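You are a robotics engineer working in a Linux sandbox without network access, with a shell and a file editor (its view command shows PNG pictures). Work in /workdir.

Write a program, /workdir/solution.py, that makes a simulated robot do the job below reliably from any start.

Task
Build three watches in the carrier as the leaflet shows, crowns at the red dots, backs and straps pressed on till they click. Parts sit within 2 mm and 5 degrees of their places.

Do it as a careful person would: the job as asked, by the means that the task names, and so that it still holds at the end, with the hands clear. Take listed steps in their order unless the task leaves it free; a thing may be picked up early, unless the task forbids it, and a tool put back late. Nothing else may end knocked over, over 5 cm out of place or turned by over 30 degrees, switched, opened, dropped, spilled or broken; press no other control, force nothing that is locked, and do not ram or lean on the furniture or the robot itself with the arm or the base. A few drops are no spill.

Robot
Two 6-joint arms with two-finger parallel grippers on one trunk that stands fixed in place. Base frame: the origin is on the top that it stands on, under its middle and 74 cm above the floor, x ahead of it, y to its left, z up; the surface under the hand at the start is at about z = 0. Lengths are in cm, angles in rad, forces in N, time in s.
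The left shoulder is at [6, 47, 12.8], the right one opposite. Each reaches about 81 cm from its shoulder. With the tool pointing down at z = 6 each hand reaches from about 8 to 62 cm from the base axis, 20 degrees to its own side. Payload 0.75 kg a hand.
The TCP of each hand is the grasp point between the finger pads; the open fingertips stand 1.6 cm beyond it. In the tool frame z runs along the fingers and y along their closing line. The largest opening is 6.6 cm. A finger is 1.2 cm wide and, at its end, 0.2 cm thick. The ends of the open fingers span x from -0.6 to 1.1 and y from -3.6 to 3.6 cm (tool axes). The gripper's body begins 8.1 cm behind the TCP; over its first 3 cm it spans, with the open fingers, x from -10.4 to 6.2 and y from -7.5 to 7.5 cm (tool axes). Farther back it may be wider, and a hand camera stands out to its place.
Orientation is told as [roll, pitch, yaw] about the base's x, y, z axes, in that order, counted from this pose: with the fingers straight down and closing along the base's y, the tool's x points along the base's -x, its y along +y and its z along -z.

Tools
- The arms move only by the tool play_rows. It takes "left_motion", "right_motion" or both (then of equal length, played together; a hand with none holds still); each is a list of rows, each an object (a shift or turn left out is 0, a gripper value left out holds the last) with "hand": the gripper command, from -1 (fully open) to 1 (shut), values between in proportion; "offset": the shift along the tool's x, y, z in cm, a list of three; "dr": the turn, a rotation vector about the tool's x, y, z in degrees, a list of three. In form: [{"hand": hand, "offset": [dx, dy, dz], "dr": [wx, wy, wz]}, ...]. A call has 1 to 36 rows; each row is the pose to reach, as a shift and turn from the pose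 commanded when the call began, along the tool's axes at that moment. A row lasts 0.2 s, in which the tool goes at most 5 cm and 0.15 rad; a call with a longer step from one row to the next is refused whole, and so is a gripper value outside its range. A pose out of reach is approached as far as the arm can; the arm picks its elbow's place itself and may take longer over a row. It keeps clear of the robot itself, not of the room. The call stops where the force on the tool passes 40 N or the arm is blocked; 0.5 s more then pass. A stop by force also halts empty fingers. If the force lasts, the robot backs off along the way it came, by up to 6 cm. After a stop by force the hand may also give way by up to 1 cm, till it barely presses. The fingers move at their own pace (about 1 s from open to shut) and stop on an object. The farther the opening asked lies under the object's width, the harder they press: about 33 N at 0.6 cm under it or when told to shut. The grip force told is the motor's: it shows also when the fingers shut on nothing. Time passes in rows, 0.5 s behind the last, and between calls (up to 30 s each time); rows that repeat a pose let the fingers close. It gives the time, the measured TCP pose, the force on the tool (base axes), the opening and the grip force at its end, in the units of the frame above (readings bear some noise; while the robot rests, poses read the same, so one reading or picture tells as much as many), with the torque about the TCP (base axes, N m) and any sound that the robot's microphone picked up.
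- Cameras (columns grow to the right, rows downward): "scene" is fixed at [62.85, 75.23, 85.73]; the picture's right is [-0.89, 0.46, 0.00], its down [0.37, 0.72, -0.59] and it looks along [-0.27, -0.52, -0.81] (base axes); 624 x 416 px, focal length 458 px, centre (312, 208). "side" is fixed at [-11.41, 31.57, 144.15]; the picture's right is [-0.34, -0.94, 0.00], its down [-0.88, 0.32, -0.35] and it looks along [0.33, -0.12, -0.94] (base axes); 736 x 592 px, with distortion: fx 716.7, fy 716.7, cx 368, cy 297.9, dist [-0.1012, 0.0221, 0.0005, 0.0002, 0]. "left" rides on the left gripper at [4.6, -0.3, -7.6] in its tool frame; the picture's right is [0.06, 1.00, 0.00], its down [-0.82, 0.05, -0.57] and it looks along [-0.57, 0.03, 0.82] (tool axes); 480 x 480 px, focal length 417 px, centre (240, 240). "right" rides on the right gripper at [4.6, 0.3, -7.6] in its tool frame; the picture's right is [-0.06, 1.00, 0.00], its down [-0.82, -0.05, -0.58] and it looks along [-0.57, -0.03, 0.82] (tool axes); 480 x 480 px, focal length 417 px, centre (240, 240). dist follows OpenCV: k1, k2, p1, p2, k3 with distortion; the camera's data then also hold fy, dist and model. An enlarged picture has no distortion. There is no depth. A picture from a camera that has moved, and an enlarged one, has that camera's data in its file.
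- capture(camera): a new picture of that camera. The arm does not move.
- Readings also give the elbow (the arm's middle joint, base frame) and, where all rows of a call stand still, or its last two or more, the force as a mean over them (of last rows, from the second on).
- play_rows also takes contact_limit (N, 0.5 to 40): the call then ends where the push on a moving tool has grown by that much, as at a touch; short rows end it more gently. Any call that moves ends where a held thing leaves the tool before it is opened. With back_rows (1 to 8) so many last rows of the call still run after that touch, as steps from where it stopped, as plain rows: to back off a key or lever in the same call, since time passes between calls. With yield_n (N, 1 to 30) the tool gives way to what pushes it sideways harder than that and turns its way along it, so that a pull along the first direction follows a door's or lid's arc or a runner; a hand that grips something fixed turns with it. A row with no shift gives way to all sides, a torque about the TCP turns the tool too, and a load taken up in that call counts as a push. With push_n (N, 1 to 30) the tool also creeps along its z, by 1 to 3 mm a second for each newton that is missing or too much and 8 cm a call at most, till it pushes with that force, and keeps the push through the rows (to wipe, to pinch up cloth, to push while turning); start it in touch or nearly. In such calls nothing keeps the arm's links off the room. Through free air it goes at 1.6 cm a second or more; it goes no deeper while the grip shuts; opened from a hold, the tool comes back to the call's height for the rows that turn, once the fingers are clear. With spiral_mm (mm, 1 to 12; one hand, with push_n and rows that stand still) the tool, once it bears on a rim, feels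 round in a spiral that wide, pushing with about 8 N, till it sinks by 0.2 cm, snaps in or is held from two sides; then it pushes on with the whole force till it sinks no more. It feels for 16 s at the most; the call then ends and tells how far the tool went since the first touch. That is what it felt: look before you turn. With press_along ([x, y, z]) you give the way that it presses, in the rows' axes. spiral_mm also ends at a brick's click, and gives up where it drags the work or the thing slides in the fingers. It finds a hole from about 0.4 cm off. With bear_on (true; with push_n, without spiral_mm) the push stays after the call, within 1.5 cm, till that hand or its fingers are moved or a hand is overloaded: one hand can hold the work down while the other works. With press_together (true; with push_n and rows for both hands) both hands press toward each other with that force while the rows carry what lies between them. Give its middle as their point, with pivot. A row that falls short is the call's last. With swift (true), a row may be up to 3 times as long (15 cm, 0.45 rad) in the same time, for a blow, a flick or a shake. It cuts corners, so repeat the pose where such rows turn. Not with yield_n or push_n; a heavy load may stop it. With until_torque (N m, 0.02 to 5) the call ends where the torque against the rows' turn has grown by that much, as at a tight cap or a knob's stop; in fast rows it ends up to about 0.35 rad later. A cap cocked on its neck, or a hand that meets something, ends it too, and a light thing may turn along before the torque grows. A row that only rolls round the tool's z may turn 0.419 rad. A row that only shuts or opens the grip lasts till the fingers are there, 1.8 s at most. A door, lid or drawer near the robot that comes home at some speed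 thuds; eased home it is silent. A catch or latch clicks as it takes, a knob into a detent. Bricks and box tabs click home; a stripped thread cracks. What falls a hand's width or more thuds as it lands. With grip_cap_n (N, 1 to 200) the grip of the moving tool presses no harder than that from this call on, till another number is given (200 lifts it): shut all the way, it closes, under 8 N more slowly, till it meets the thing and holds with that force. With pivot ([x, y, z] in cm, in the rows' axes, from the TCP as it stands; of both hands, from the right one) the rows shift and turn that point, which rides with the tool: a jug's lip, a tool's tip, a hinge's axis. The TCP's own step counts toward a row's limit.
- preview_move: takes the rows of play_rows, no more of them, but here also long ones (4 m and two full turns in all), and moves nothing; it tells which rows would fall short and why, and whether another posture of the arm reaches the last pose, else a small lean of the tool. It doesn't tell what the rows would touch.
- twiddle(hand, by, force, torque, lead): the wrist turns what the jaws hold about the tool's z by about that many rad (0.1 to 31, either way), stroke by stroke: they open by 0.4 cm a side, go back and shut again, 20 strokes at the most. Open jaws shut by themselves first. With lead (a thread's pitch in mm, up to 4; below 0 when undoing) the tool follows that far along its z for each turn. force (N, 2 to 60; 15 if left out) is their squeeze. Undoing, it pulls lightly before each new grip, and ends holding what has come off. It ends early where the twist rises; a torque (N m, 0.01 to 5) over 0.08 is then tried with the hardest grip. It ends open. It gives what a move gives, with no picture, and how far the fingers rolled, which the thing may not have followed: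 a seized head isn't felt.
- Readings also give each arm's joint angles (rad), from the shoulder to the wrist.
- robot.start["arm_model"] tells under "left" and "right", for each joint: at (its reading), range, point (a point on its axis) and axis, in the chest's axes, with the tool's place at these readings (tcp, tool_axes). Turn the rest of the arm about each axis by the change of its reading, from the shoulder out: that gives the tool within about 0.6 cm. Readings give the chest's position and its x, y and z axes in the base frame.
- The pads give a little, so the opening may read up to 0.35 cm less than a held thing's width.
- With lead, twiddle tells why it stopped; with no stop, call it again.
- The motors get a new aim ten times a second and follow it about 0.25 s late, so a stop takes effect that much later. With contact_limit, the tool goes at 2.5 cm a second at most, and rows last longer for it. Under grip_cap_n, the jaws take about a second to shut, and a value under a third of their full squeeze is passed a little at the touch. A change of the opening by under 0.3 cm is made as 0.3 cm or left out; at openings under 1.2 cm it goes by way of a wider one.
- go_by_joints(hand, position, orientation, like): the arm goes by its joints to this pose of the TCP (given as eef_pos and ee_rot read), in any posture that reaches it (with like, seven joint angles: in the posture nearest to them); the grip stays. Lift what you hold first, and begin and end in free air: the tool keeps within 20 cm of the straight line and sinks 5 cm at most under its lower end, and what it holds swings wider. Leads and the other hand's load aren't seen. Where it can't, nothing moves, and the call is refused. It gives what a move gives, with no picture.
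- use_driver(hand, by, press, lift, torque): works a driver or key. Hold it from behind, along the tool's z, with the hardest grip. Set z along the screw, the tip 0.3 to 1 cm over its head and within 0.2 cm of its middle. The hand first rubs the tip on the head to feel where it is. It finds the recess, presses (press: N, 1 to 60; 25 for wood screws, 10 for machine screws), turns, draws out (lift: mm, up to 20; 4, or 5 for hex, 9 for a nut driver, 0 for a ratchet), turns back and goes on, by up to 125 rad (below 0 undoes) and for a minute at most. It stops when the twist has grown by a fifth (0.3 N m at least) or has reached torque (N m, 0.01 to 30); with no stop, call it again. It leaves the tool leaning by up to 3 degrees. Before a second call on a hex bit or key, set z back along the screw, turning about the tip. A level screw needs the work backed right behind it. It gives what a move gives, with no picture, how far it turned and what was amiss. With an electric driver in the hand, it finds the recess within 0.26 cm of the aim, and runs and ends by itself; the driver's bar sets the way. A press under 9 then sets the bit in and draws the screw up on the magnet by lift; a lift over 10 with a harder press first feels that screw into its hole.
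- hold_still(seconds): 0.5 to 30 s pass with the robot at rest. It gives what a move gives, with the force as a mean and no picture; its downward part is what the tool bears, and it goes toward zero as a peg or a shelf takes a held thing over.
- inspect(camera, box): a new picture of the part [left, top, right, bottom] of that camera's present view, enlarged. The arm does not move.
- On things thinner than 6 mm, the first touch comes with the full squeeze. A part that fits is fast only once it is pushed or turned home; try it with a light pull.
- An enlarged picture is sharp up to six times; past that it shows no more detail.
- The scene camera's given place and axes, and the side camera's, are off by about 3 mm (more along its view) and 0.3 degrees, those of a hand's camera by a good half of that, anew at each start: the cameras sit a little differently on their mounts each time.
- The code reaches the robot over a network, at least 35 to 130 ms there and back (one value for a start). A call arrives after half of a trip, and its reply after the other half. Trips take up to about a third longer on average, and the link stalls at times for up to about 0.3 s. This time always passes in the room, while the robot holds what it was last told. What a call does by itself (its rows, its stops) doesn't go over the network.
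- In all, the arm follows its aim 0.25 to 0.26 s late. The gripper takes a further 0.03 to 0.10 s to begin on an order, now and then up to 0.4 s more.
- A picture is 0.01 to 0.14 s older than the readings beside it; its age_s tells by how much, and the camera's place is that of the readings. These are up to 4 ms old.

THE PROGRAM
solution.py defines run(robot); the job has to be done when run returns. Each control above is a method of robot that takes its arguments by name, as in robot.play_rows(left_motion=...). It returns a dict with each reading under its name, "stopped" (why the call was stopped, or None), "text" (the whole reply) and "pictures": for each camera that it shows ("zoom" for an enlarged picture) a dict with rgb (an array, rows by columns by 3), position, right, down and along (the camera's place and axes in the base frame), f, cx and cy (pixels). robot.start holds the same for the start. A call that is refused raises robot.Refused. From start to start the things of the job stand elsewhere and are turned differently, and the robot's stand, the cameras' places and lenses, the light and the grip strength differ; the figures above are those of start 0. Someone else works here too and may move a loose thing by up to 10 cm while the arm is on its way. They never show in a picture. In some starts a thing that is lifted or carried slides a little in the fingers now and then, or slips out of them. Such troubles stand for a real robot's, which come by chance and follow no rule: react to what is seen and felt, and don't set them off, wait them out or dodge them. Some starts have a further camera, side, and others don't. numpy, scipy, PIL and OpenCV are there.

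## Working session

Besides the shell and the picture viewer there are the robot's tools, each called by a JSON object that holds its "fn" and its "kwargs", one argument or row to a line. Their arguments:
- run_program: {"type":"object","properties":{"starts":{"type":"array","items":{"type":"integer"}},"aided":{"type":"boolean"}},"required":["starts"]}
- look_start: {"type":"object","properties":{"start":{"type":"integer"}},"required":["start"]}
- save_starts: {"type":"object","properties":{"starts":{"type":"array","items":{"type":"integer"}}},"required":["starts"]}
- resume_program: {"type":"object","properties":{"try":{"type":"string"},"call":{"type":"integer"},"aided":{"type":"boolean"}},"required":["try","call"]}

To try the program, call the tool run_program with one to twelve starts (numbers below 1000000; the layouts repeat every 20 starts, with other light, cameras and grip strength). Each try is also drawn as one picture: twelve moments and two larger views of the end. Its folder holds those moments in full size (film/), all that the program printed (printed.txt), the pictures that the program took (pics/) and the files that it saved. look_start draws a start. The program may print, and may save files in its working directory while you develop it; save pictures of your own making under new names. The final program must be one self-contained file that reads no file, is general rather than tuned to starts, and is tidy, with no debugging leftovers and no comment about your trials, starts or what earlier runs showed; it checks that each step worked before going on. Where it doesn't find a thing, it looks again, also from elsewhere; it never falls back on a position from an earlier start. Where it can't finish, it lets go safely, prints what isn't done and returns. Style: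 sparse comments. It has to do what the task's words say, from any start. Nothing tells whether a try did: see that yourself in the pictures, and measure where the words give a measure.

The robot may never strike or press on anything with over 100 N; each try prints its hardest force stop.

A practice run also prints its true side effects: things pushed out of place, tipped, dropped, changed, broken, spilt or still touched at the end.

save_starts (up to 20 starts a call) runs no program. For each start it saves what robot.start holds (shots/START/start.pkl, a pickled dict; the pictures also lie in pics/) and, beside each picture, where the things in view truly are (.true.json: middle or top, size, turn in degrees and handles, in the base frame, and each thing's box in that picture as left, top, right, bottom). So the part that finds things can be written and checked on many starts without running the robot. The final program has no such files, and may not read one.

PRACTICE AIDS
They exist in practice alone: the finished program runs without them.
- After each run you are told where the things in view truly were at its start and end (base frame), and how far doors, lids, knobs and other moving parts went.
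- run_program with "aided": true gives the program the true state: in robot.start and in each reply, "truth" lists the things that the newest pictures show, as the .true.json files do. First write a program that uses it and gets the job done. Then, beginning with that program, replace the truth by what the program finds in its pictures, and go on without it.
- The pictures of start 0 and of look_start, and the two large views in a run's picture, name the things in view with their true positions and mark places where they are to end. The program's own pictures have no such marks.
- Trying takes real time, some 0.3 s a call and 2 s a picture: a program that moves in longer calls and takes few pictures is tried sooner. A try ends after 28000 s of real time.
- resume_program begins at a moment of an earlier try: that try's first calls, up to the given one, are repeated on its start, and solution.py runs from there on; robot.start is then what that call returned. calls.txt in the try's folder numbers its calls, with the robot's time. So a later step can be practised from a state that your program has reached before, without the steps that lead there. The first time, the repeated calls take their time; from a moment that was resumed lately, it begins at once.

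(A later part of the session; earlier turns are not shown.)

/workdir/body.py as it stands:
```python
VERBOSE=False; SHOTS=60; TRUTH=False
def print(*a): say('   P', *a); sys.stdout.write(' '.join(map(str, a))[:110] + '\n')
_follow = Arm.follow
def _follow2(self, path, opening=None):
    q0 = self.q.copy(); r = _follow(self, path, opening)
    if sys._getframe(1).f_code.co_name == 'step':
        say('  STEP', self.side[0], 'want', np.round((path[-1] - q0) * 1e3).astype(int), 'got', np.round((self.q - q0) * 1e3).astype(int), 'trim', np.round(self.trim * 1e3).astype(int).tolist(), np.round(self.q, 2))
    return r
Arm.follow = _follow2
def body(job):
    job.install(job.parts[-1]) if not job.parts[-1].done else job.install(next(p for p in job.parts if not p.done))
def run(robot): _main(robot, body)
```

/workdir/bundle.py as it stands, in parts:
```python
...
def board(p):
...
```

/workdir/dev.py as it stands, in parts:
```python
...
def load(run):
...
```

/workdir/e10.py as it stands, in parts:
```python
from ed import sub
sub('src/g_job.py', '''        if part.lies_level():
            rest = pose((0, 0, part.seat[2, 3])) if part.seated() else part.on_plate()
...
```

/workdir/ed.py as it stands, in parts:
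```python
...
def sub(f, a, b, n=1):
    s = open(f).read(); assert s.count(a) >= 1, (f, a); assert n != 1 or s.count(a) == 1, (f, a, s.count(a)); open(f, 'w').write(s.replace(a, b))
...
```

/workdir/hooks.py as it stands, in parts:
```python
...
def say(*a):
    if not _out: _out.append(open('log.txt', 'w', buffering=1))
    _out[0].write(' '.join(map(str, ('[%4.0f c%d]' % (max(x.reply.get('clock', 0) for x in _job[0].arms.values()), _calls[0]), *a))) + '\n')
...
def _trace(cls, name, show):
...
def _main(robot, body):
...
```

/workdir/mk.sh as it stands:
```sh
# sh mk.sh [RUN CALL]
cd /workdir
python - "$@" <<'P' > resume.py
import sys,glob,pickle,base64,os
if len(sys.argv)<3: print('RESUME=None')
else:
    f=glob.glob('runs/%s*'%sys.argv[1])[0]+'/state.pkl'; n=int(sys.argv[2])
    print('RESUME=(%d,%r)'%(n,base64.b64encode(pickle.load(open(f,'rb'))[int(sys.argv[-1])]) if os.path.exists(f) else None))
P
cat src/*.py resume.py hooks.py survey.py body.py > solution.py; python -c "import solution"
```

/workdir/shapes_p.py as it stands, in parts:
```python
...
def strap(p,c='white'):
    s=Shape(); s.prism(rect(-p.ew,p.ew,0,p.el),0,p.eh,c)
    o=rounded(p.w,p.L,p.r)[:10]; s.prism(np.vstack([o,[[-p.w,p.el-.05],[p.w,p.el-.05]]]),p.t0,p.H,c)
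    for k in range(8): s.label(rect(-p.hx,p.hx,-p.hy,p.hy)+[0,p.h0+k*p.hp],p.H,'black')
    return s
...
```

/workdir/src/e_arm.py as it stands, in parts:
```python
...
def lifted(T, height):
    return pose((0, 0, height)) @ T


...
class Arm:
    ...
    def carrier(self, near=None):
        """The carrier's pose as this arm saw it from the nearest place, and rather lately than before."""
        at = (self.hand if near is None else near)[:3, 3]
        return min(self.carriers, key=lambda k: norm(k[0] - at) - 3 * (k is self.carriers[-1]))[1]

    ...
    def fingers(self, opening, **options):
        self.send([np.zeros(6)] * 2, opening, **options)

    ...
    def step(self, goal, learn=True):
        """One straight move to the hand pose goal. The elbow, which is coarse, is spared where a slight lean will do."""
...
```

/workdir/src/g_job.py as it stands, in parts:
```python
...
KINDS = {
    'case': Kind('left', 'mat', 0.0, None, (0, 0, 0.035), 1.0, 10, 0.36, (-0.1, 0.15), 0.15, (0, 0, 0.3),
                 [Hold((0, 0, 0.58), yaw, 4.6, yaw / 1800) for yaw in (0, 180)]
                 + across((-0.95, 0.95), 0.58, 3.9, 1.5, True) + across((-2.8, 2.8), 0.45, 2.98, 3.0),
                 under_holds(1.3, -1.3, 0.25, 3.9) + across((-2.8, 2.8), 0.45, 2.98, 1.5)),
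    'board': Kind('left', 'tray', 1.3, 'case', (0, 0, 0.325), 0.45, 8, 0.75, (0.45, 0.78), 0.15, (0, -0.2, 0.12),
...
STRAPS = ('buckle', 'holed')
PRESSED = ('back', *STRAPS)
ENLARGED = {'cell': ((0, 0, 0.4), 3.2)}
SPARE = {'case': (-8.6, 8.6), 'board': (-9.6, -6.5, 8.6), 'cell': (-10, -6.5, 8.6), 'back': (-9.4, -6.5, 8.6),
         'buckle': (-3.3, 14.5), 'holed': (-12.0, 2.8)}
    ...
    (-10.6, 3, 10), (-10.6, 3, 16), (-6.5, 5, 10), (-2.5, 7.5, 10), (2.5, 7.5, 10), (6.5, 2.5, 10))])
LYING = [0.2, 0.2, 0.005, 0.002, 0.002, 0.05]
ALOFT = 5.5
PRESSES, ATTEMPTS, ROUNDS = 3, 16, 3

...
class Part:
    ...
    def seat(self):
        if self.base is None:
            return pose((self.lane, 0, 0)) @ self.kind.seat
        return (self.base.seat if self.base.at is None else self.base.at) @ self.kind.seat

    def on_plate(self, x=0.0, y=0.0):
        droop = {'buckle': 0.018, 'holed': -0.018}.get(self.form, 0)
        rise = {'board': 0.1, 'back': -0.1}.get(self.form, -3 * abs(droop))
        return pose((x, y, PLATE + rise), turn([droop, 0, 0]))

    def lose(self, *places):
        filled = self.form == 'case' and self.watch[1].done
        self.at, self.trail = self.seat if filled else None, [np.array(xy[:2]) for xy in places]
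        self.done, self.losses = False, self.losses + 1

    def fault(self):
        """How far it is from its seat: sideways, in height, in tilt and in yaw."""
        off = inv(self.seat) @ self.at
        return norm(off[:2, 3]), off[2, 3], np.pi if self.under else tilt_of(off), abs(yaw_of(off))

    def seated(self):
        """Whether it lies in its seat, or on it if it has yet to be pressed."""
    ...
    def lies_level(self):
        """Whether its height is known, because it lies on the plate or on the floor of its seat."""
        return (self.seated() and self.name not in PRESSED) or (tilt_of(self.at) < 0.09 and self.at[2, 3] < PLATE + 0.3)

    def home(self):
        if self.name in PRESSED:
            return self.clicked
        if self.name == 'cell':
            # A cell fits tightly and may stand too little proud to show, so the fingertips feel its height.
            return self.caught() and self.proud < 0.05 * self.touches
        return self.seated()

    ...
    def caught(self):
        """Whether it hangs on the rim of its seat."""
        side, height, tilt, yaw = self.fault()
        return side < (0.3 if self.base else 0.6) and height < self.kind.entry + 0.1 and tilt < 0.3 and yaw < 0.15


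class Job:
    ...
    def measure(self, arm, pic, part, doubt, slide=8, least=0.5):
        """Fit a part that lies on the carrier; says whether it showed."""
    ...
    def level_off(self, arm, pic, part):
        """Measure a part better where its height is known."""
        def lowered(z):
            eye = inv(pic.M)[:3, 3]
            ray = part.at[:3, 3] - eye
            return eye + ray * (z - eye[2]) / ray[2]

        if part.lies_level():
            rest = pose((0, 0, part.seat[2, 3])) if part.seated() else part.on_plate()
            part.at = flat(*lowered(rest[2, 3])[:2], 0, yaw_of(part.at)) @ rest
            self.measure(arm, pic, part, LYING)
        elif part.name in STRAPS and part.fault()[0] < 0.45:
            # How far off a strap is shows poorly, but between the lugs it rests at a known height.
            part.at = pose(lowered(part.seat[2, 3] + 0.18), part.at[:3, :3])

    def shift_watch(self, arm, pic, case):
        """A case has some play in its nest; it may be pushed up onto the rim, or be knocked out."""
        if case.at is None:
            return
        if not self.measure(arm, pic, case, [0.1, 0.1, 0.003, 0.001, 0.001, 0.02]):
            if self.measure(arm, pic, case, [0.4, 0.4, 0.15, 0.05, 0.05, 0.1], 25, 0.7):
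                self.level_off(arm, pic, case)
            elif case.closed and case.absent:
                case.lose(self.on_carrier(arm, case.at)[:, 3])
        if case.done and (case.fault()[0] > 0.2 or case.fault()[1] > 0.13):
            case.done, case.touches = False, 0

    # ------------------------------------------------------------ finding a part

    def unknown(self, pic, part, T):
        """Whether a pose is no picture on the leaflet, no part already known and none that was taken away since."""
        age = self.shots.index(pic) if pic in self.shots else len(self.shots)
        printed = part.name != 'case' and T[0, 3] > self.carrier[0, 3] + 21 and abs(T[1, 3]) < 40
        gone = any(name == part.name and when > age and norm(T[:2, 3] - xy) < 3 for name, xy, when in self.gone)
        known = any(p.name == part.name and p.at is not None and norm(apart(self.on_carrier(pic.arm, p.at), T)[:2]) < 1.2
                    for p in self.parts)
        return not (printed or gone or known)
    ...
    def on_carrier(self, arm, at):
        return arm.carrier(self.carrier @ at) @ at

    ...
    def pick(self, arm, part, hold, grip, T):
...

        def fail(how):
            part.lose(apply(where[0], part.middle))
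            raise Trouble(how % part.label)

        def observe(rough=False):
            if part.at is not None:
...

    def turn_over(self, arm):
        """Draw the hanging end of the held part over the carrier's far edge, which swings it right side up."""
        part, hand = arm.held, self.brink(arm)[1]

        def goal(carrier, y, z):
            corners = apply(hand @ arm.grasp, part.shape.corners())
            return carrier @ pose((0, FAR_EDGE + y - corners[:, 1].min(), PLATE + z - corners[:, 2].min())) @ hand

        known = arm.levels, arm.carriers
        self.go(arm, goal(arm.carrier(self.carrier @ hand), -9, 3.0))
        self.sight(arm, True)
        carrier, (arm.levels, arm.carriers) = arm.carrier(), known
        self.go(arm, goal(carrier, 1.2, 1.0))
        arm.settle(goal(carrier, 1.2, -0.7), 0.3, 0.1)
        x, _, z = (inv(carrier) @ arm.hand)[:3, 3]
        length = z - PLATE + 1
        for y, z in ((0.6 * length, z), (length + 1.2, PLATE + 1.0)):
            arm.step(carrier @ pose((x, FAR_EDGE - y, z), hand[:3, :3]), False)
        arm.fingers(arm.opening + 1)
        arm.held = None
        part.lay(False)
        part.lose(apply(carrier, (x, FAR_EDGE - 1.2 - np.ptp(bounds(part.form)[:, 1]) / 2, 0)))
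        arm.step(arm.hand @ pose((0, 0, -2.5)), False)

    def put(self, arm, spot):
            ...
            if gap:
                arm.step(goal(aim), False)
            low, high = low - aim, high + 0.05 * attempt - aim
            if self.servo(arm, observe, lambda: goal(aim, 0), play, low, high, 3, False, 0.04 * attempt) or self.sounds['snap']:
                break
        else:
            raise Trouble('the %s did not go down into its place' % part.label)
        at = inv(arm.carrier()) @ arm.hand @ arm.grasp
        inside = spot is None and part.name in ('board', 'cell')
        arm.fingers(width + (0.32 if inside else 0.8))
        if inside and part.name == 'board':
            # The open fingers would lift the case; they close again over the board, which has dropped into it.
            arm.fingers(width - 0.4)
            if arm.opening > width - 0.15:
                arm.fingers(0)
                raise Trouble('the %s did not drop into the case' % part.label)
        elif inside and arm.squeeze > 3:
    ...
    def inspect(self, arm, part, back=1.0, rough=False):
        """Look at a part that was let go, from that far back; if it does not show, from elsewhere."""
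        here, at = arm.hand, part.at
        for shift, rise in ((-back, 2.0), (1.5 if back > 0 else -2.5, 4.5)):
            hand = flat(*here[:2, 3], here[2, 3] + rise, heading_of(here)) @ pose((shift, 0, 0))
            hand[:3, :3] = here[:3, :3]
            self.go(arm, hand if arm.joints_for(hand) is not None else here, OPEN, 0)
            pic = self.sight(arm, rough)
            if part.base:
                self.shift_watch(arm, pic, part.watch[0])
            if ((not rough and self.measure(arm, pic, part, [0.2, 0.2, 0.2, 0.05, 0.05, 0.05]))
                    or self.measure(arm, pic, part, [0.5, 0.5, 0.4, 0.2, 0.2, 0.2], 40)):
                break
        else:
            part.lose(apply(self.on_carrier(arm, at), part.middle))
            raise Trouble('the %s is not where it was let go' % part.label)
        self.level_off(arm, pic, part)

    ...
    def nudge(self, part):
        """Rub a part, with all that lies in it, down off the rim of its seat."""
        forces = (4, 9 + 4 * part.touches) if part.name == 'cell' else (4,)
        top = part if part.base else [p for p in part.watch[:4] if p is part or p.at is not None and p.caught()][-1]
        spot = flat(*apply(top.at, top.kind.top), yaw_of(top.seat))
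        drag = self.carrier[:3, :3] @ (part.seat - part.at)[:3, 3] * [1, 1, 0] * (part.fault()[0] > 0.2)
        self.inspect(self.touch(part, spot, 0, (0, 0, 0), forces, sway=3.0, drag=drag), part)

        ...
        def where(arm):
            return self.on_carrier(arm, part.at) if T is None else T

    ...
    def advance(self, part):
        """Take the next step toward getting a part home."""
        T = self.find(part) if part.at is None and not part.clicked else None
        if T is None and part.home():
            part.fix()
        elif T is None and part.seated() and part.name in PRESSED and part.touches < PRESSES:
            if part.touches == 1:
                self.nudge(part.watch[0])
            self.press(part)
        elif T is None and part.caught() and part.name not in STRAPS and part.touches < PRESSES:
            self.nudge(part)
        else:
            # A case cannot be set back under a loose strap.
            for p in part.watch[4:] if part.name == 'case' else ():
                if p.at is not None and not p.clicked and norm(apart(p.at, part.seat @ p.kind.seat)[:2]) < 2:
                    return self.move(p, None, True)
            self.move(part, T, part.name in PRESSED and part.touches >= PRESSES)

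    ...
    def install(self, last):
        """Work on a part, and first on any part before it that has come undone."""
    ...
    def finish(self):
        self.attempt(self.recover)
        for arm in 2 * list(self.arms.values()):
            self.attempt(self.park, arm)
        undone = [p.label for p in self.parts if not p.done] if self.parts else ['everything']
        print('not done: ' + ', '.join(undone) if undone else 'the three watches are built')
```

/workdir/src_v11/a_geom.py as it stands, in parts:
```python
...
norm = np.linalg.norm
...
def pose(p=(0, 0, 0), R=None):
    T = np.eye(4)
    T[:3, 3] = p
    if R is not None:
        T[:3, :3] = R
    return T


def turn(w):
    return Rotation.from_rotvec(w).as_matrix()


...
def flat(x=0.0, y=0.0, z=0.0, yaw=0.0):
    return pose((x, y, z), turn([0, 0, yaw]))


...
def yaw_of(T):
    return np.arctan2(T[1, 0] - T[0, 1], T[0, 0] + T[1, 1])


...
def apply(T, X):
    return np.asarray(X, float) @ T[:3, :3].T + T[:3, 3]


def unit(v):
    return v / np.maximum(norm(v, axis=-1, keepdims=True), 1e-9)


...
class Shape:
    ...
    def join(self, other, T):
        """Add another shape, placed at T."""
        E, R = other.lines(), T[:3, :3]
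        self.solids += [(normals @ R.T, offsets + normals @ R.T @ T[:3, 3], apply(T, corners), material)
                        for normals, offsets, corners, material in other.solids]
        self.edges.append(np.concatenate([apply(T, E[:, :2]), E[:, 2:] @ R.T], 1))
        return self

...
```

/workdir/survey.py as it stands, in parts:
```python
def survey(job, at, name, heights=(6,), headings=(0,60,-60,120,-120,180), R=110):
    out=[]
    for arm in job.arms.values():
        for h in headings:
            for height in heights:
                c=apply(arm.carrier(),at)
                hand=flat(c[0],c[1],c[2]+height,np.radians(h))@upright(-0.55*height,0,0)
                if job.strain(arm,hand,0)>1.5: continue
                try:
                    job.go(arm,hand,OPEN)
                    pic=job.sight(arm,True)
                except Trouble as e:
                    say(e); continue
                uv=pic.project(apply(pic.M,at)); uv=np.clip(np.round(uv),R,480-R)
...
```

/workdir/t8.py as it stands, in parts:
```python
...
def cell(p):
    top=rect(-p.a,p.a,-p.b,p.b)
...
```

View /workdir/v/a.png

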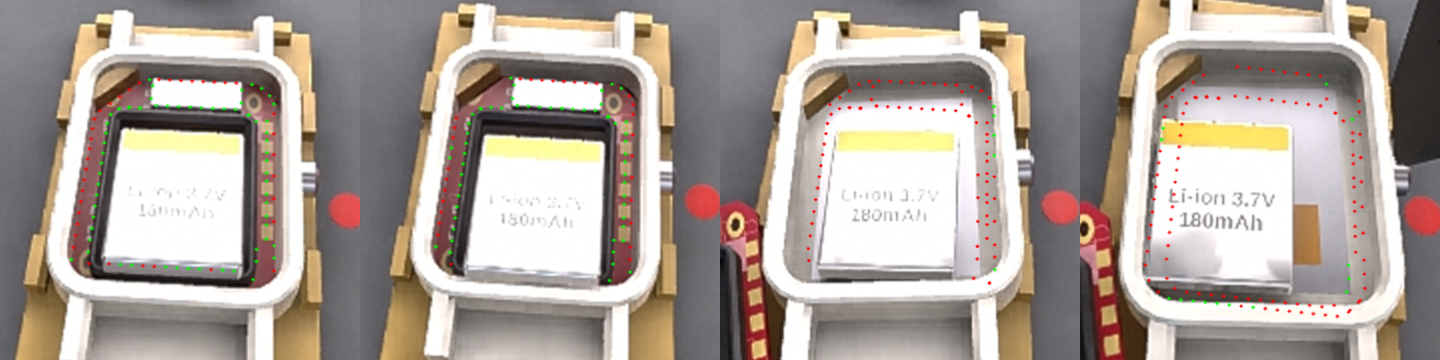

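```bash
cd /workdir && cp -r src src_v12 && cat > e12.py <<'P'
from ed import sub
F='src/g_job.py'
sub(F, '''        if part.lies_level():
            rest = pose((0, 0, part.seat[2, 3])) if part.seated() else part.on_plate()
            part.at = flat(*lowered(rest[2, 3])[:2], 0, yaw_of(part.at)) @ rest
            self.measure(arm, pic, part, LYING)
        elif part.name in STRAPS and part.fault()[0] < 0.45:
            # How far off a strap is shows poorly, but between the lugs it rests at a known height.
            part.at = pose(lowered(part.seat[2, 3] + 0.18), part.at[:3, :3])
''', '''        # Between the lugs a strap rests at a known height, and that of a cell has been felt.
        proud = 0.18 if part.name in STRAPS else part.proud
        if part.fault()[0] < 0.45 and 0.1 < proud < 0.4:
            part.at = pose(lowered(part.seat[2, 3] + proud), part.at[:3, :3])
        elif part.lies_level():
            rest = pose((0, 0, part.seat[2, 3])) if part.seated() else part.on_plate()
            part.at = flat(*lowered(rest[2, 3])[:2], 0, yaw_of(part.at)) @ rest
            self.measure(arm, pic, part, LYING)
''')
sub(F, '''        return side < (0.3 if self.base else 0.6) and height < self.kind.entry + 0.1 and tilt < 0.3 and yaw < 0.15
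''', '''        most = {'case': 0.6, 'cell': 0.5}.get(self.name, 0.3)
        return side < most and height < self.kind.entry + 0.15 and tilt < 0.3 and yaw < 0.15
''')
sub(F, '''            # A cell fits tightly and may stand too little proud to show, so the fingertips feel its height.
            return self.caught() and self.proud < 0.05 * self.touches
''', '''            # A cell fits tightly and may stand too little proud to show, so the fingertips feel its height.
            return self.caught() and self.fault()[0] < 0.3 and self.proud < 0.05 * self.touches
''')
sub(F, '''        drag = self.carrier[:3, :3] @ (part.seat - part.at)[:3, 3] * [1, 1, 0] * (part.fault()[0] > 0.2)
''', '''        way = self.carrier[:3, :3] @ (part.seat - part.at)[:3, 3] * [1, 1, 0]
        stuck = part.name == 'cell' and part.touches and norm(way) > 0.12
        drag = way + 0.25 * unit(way) if stuck else way * (norm(way) > 0.2)
''')
sub(F, '''        def fail(how):
            part.lose(apply(where[0], part.middle))
''', '''        def fail(how):
            if part.name in INSIDE and part.at is not None and part.fault()[0] < 1.5:
                self.withdraw(arm)
            part.lose(apply(where[0], part.middle))
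''')
sub(F, '''    def turn_over(self, arm):
''', '''    def withdraw(self, arm):
        """Work the fingers out of a case, which they would carry off if they still pressed on its walls."""
        for _ in range(4):
            arm.step(lifted(arm.hand, 0.3), False)
            arm.fingers(max(1.3, arm.opening - 0.7))
            if arm.squeeze < 3:
                return
            arm.fingers(arm.opening + 0.32)

    def turn_over(self, arm):
''')
sub(F, "inside = spot is None and part.name in ('board', 'cell')", "inside = spot is None and part.name in INSIDE")
sub(F, "PRESSED = ('back', *STRAPS)\n", "PRESSED = ('back', *STRAPS)\nINSIDE = ('board', 'cell')\n")
sub(F, "LYING = [0.2, 0.2, 0.005, 0.002, 0.002, 0.05]\n", "LYING = [0.2, 0.2, 0.005, 0.002, 0.002, 0.05]\nNESTED = [0.1, 0.1, 0.003, 0.001, 0.001, 0.02]\n")
sub(F, "self.measure(arm, pic, case, [0.1, 0.1, 0.003, 0.001, 0.001, 0.02])", "self.measure(arm, pic, case, NESTED)")
sub(F, '''                self.shift_watch(arm, pic, part.watch[0])
            if ((not rough''', '''                self.shift_watch(arm, pic, part.watch[0])
            if part.name == 'cell' and part.taken + part.losses > 1 and part.fault()[0] < 1.5:
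                self.check_board(arm, pic, part.base)
            if ((not rough''')
sub(F, '''    # ------------------------------------------------------------ finding a part
''', '''    def check_board(self, arm, pic, board):
        """A cell that is taken out again may bring the board with it."""
        at = board.at
        if board.done and not self.measure(arm, pic, board, NESTED) and board.absent:
            board.lose(self.on_carrier(arm, at)[:, 3])
        else:
            board.at = at

    # ------------------------------------------------------------ finding a part
''')
sub(F, '''            # A case cannot be set back under a loose strap.
            for p in part.watch[4:] if part.name == 'case' else ():
''', '''            # A case cannot be set back under a loose strap, nor a board under the cell.
            for p in {'case': part.watch[4:], 'board': part.watch[2:3]}.get(part.name, ()):
''')
P
python e12.py && python - <<'P'
import pickle
for n in (141,145,150): print(n,sorted(pickle.load(open(f'/workdir/runs/061_start{n}/state.pkl','rb')))[:11])
P
grep -n "def unit" -A3 src/a_geom.py; grep -n "entry + 0.1" src/*.py
```

```text
141 [8, 55, 91, 137, 189, 229, 331, 432, 486, 569, 608]
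145 [10, 39, 69, 107, 182, 213, 241, 326, 386, 442, 487]
150 [8, 66, 95, 117, 174, 205, 235, 313, 405, 449, 499]
61:def unit(v):
62-    return v / np.maximum(norm(v, axis=-1, keepdims=True), 1e-9)
63-
64-
src/g_job.py:160:        return side < most and height < self.kind.entry + 0.15 and tilt < 0.3 and yaw < 0.15
```

```bash
cd /workdir && sed -i 's/height < self.kind.entry + 0.15 and/height < self.kind.entry + 0.1 and/' src/g_job.py && cat > body_cell.py <<'P'
VERBOSE=False; SHOTS=60; TRUTH=True
def print(*a): say('   P', *a); sys.stdout.write(' '.join(map(str, a))[:110] + '\n')
OFFS = @OFFS@; SKIP = @SKIP@
_seat = KINDS['cell'].seat; _used = set()
_put3 = Job.put
def _put4(self, arm, spot):
    part = arm.held
    if part.name == 'cell' and spot is None and part not in _used:
        KINDS['cell'].seat = _seat @ pose(OFFS[len(_used)][:3], turn([0, 0, OFFS[len(_used)][3]])); _used.add(part)
        try: _put3(self, arm, spot)
        finally: KINDS['cell'].seat = _seat
        if SKIP: part.touches = 3
    else: _put3(self, arm, spot)
Job.put = _put4
_insp = Job.inspect
def _insp2(self, *a, **k):
    KINDS['cell'].seat = _seat; return _insp(self, *a, **k)
Job.inspect = _insp2
_trace(Job, 'withdraw', lambda s, r, arm: say('  WITHDREW', arm.opening, arm.squeeze))
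_trace(Job, 'check_board', lambda s, r, arm, pic, b: say('  BOARD', b.done, b.absent))
def body(job):
    for p in job.parts:
        if p.name == 'cell': job.install(p)
    job.finish()
def run(robot): _main(robot, body)
P
sed 's/@OFFS@/[(0,-.33,.1,0),(.28,0,.1,0),(-.2,-.25,.1,0)]/; s/@SKIP@/False/' body_cell.py > body.py; sh mk.sh 061_start145 241
```

```text
(no output)
```

{"fn": "resume_program", "kwargs": {
  "try": "061_start145",
  "call": 241
}}

```text
start 145: the program ran to its end; ended at 780 s after 344 calls; force stops 0; side effects: none; picture: runs/066_start145/film.png
truly, at the start (base frame, cm): black watch case middle [30.9, 50.4, 0.5], turned 108.0 degrees; framed main board middle [41.9, 35.3, 1.5], turned -82.0 degrees; silver watch cell middle [34.4, 34.3, 1.5], turned -82.0 degrees; white watch case middle [26.1, 21.3, 0.5], turned 179.0 degrees; framed main board middle [42.9, 27.9, 1.5], turned -82.0 degrees; silver watch cell middle [35.4, 26.9, 1.5], turned -82.0 degrees; pink watch case middle [21.4, 33.3, 0.5], turned -114.0 degrees; framed main board middle [44.0, 20.5, 1.5], turned -82.0 degrees; silver watch cell middle [36.4, 19.4, 1.5], turned -82.0 degrees; black back cover middle [23.1, -43.4, 1.6], turned -78.0 degrees; black buckle strap middle [35.0, -40.3, 1.4], turned -78.0 degrees; black holed strap middle [37.2, -44.6, 1.3], turned -78.0 degrees; white back cover middle [20.0, -28.7, 1.6], turned -78.0 degrees; white buckle strap middle [31.2, -22.3, 1.4], turned -78.0 degrees; white holed strap middle [33.4, -26.5, 1.3], turned -78.0 degrees; pink back cover middle [21.6, -36.1, 1.6], turned -78.0 degrees
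truly, at the end (base frame, cm): black watch case middle [30.0, 7.9, 1.9], turned -90.0 degrees; framed main board middle [30.0, 8.0, 1.9], turned -90.0 degrees; silver watch cell middle [29.6, 8.0, 2.0], turned -91.0 degrees; white watch case middle [30.0, -0.1, 1.9], turned -90.0 degrees; framed main board middle [30.0, -8.0, 1.9], turned -90.0 degrees; silver watch cell middle [29.5, 0.1, 2.0], turned -90.0 degrees; pink watch case middle [30.0, -8.2, 1.9], turned -90.0 degrees; framed main board middle [29.9, 0.1, 1.9], turned -90.0 degrees; silver watch cell middle [29.6, -8.0, 2.1], turned -90.0 degrees; black back cover middle [23.1, -43.4, 1.6], turned -78.0 degrees; black buckle strap middle [35.0, -40.3, 1.4], turned -78.0 degrees; black holed strap middle [37.2, -44.6, 1.3], turned -78.0 degrees; white back cover middle [20.0, -28.7, 1.6], turned -78.0 degrees; white buckle strap middle [31.2, -22.3, 1.4], turned -78.0 degrees; white holed strap middle [33.4, -26.5, 1.3], turned -78.0 degrees; pink back cover middle [21.6, -36.1, 1.6], turned -78.0 degrees
the right arm was stopped: stopped in row 4 (right hand): the held thing left the tool; the commanded pose is 
not done: back of the pink watch, back of the black watch, back of the white watch, buckle strap of the pink w
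real 582.3506934642792
```

```bash
cd /workdir && cp final_v2.py solution.py; cat > cl.sh <<'P'
grep -E "seen|nudged|CELL|!|WITHDREW|BOARD|INSTALL|picked|Traceback|Error|FOUND" $(ls -d runs/*_start* | sort | tail -1)/log.txt | grep -v away | cut -c1-${W:-120} | head -${N:-60}
P
sh cl.sh
```

```text
[ 390 c248] FOUND cell of the pink watch [ 36.77  19.52   1.13 -84.43] p2
[ 403 c260]  picked cell of the pink watch left heading 90 lean 0 opening 2.05 7.2 [ 0.01  0.   -0.04] [-0.   0.1 -0. ]
[ 444 c291]   ! pick the right arm was stopped: stopped in row 4 (right hand): the held thing left the tool; the command
[ 459 c305] FOUND cell of the pink watch [ 4.07 -9.98 -0.54 -0.42] p26
[ 478 c320]  picked cell of the pink watch right heading 90 lean 0 opening 2.05 6.7 [-0.04  0.    0.09] [ 0. -0.  0.]
[ 494 c337]   BOARD True False
[ 494 c338]  seen p44 cell [-0.03 -0.35  0.18] [-1.8  0.2  0.4] False
[ 494 c339]   CELL []
[ 514 c352]   BOARD True False
[ 514 c353]  nudged cell of the pink watch proud 0.19
[ 532 c365]   BOARD True False
[ 532 c366]  seen p54 cell [-0.02 -0.07  0.13] [1.1 0.1 0.2] False
[ 532 c367]   CELL []
[ 532 c367]  nudged cell of the pink watch proud 0.09
[ 532 c367] INSTALL cell of the pink watch True real 353 MB 143
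[ 544 c372] FOUND cell of the black watch [ 34.53  34.37   1.43 -84.37] p56
[ 561 c389]  picked cell of the black watch left heading 90 lean 0 opening 2.05 5.8 [0.01 0.   0.06] [-0.  -0.7  0. ]
[ 579 c409]  seen p75 cell [0.35 0.06 0.17] [-1.4 -8.5  1. ] False
[ 579 c410]   CELL []
[ 604 c429]  seen p82 cell [0.59 0.07 0.07] [ -0.3 -10.9   0.5] False
[ 604 c430]   CELL []
[ 604 c430]  nudged cell of the black watch proud 0.15
[ 631 c449]  picked cell of the black watch left heading 180 lean 0 opening 2.43 7.2 [-0.08  0.    0.  ] [ 0.   0.2 -0. 
[ 664 c479]  picked cell of the black watch left heading 90 lean 0 opening 2.05 6.4 [ 0.07 -0.   -0.02] [0.  0.1 0. ]
[ 683 c500]   BOARD True False
[ 683 c501]  seen p117 cell [0.05 0.11 0.04] [ 0.  -0.7  0.6] True
[ 683 c502]   CELL []
[ 702 c515]   BOARD True False
[ 702 c516]  seen p123 cell [ 0.    0.06 -0.03] [-1.9 -0.2 -0.5] True
[ 702 c517]   CELL []
[ 702 c518]  nudged cell of the black watch proud -0.01
[ 702 c518] INSTALL cell of the black watch True real 512 MB 145
[ 707 c520] FOUND cell of the white watch [ 35.76  26.9    1.27 -85.11] p125
[ 721 c533]  picked cell of the white watch left heading 90 lean 0 opening 2.05 5.1 [-0.14 -0.   -0.03] [-0.   0.5  0. ]
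[ 752 c566]  seen p147 cell [-0.14 -0.32  0.17] [-1.3 -0.6 -3.1] False
[ 752 c567]   CELL []
[ 774 c582]  seen p152 cell [-0.06 -0.14  0.03] [-1.9 -0.3 -0.8] True
[ 774 c583]   CELL []
[ 774 c584]  nudged cell of the white watch proud 0.04
[ 774 c584] INSTALL cell of the white watch True real 580 MB 145
```

```bash
cd /workdir && grep -E "seen p(44|75|147)|press |servo|nudged" runs/066_start145/log.txt | cut -c1-110 | grep -B1 -A9 -E "seen p(44|75|147)" | head -48
```

```text
[ 488 c333]   servo True p42 [ 0.06 -0.   -0.04] [-0.7  0.3  0.2] r 45
[ 494 c338]  seen p44 cell [-0.03 -0.35  0.18] [-1.8  0.2  0.4] False
[ 500 c344]   servo True p46 [ 0.07 -0.02  0.08] [ 0.3 -0.9  0. ] r 45
[ 507 c346]    press [-2.8, -4.9, 5.3] [30.16 -8.88  2.43 -0.68]
[ 508 c347]    press [-2.8, -5.3, 11.1] [30.17 -8.82  2.41 -0.72]
[ 510 c348]    press [3.4, 2.1, -0.1] [30.16 -8.77  2.41 -0.72]
[ 514 c353]  nudged cell of the pink watch proud 0.19
[ 518 c357]   servo True p51 [0.06 0.04 0.16] [-0.2  0.   0.2] r 45
[ 525 c359]    press [3.8, 2.2, 12.2] [30.47 -8.99  2.3  -1.1 ]
[ 527 c360]    press [3.7, 3.2, 20.8] [30.48 -8.98  2.3  -1.22]
[ 528 c361]    press [-0.8, -2.9, -2.8] [30.46 -8.94  2.3  -1.1 ]
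--
[ 574 c403]   servo True p72 [0.01 0.02 0.08] [ 0.1  0.9 -0.1] r 46
[ 579 c409]  seen p75 cell [0.35 0.06 0.17] [-1.4 -8.5  1. ] False
[ 591 c419]   servo True p78 [ 0.08 -0.04  0.15] [ 0.1  0.  -0.1] r 46
[ 597 c421]    press [-4.1, 5.5, 6.5] [30.    8.4   2.09 -2.97]
[ 599 c422]    press [-0.2, -0.9, 14.8] [30.01  8.41  2.08 -2.97]
[ 600 c423]    press [-2.8, 4.8, -2.9] [30.06  8.33  2.15 -2.96]
[ 604 c430]  nudged cell of the black watch proud 0.15
[ 626 c444]   servo True p88 [ 0.08  0.   -0.03] [ 0.2  0.5 -0.1] r 46
[ 628 c447]   servo True p90 [ 0.07 -0.06  0.14] [ 0.2  0.4 -0.1] r 46
[ 638 c456]   servo True p94 [-0.01 -0.03 -0.1 ] [-0.1  0.6  0.1] r 46
[ 640 c459]   servo True p96 [ 0.03 -0.17  0.16] [-0.7  0.2  0.2] r 46
--
[ 747 c561]   servo True p145 [-0.01 -0.02  0.02] [-0.2  0.3  0. ] r 52
[ 752 c566]  seen p147 cell [-0.14 -0.32  0.17] [-1.3 -0.6 -3.1] False
[ 761 c573]   servo True p149 [-0.02  0.02 -0.09] [ 0.8  0.3 -0.1] r 52
[ 767 c575]    press [-1.7, 0.9, 4.7] [29.77  0.06  1.92 -2.34]
[ 769 c576]    press [1.3, -5.7, 10.6] [29.78  0.08  1.91 -2.28]
[ 771 c577]    press [-4.4, 7.9, -3.5] [29.85  0.26  1.96 -2.39]
[ 774 c584]  nudged cell of the white watch proud 0.04
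```

```bash
cd /workdir && ls && cmp solution.py final_v2.py && echo same; wc -l src/*.py solution.py; cat body_cell.py; cat mk.sh fin.sh cl.sh
```

```text
an1.py
an10.py
an11.py
an12.py
an13.py
an14.py
an15.py
an2.py
an3.py
an4.py
an5.py
an6.py
an7.py
an8.py
an9.py
b1.pkl
body.py
body_cell.py
body_drop.py
body_end.py
body_flip.py
body_main.py
body_press.py
body_tid.py
body_un.py
bundle.py
carriers.pkl
cl.sh
col.py
cov.pkl
cov.py
cov2.py
crown.pkl
dbg.py
dev.py
dr.py
e1.py
e10.py
e11.py
e12.py
e2.py
e3.py
e4.py
e5.py
e6.py
e7.py
e8.py
e9.py
ed.py
ep.sh
exam.pkl
fin.sh
final.py
final_v1.py
final_v2.py
fl.sh
fp.py
fq.py
geo.py
hooks.py
kin.py
laid.pkl
lg.sh
lib0.py
lint.py
mem.txt
mk.sh
mont.py
mp.py
o1.txt
o2.txt
ov.py
p1.py
p2.py
p3.py
p4.py
p5.py
p6.py
pics
plot.py
pv.py
q1.py
q2.py
q3.py
q4.py
rec_044.pkl
resume.py
runs
sd.py
shapefit.py
shapes_p.py
shots
sk.py
sm.sh
solution.py
sp.py
src
src_v1
src_v10
src_v11
src_v12
src_v2
src_v3
src_v4
src_v5
src_v6
src_v7
src_v8
src_v9
st1.py
start0
survey.py
t1.py
t10.py
t11.py
t12.py
t13.py
t14.py
t15.py
t16.py
t17.py
t2.py
t20.py
t21.py
t22.py
t23.py
t3.py
t4.py
t5.py
t6.py
t7.py
t8.py
t9.py
td.py
te.py
tr.py
truth.py
ts.py
v
xd.py
xe.pkl
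xe.py
xs.py
yd.py
ye.py
ye_back.pkl
ye_buckle.pkl
ye_case.pkl
ye_holed.pkl
yf.py
ys.py
yt.py
zq.py
zr.py
zs.py
zt.py
zu.py
zu2.py
zv.py
zw.pkl
zw.py
zw2.py
zx.py
zy.py
zz.py
same
   146 src/a_geom.py
   220 src/b_view.py
   130 src/c_parts.py
   191 src/c_search.py
   205 src/c_stray.py
    50 src/d_kin.py
   276 src/e_arm.py
  1046 src/g_job.py
  2240 solution.py
  4504 total
VERBOSE=False; SHOTS=60; TRUTH=True
def print(*a): say('   P', *a); sys.stdout.write(' '.join(map(str, a))[:110] + '\n')
OFFS = @OFFS@; SKIP = @SKIP@
_seat = KINDS['cell'].seat; _used = set()
_put3 = Job.put
def _put4(self, arm, spot):
    part = arm.held
    if part.name == 'cell' and spot is None and part not in _used:
        KINDS['cell'].seat = _seat @ pose(OFFS[len(_used)][:3], turn([0, 0, OFFS[len(_used)][3]])); _used.add(part)
        try: _put3(self, arm, spot)
        finally: KINDS['cell'].seat = _seat
        if SKIP: part.touches = 3
    else: _put3(self, arm, spot)
Job.put = _put4
_insp = Job.inspect
def _insp2(self, *a, **k):
    KINDS['cell'].seat = _seat; return _insp(self, *a, **k)
Job.inspect = _insp2
_trace(Job, 'withdraw', lambda s, r, arm: say('  WITHDREW', arm.opening, arm.squeeze))
_trace(Job, 'check_board', lambda s, r, arm, pic, b: say('  BOARD', b.done, b.absent))
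def body(job):
    for p in job.parts:
        if p.name == 'cell': job.install(p)
    job.finish()
def run(robot): _main(robot, body)
# sh mk.sh [RUN CALL]
cd /workdir
python - "$@" <<'P' > resume.py
import sys,glob,pickle,base64,os
if len(sys.argv)<3: print('RESUME=None')
else:
    f=glob.glob('runs/%s*'%sys.argv[1])[0]+'/state.pkl'; n=int(sys.argv[2])
    print('RESUME=(%d,%r)'%(n,base64.b64encode(pickle.load(open(f,'rb'))[int(sys.argv[-1])]) if os.path.exists(f) else None))
P
cat src/*.py resume.py hooks.py survey.py body.py > solution.py; python -c "import solution"
cd /workdir
cat src/*.py final.py | grep -v DEBUG > solution.py; python -c "import solution"
grep -E "seen|nudged|CELL|!|WITHDREW|BOARD|INSTALL|picked|Traceback|Error|FOUND" $(ls -d runs/*_start* | sort | tail -1)/log.txt | grep -v away | cut -c1-${W:-120} | head -${N:-60}
```

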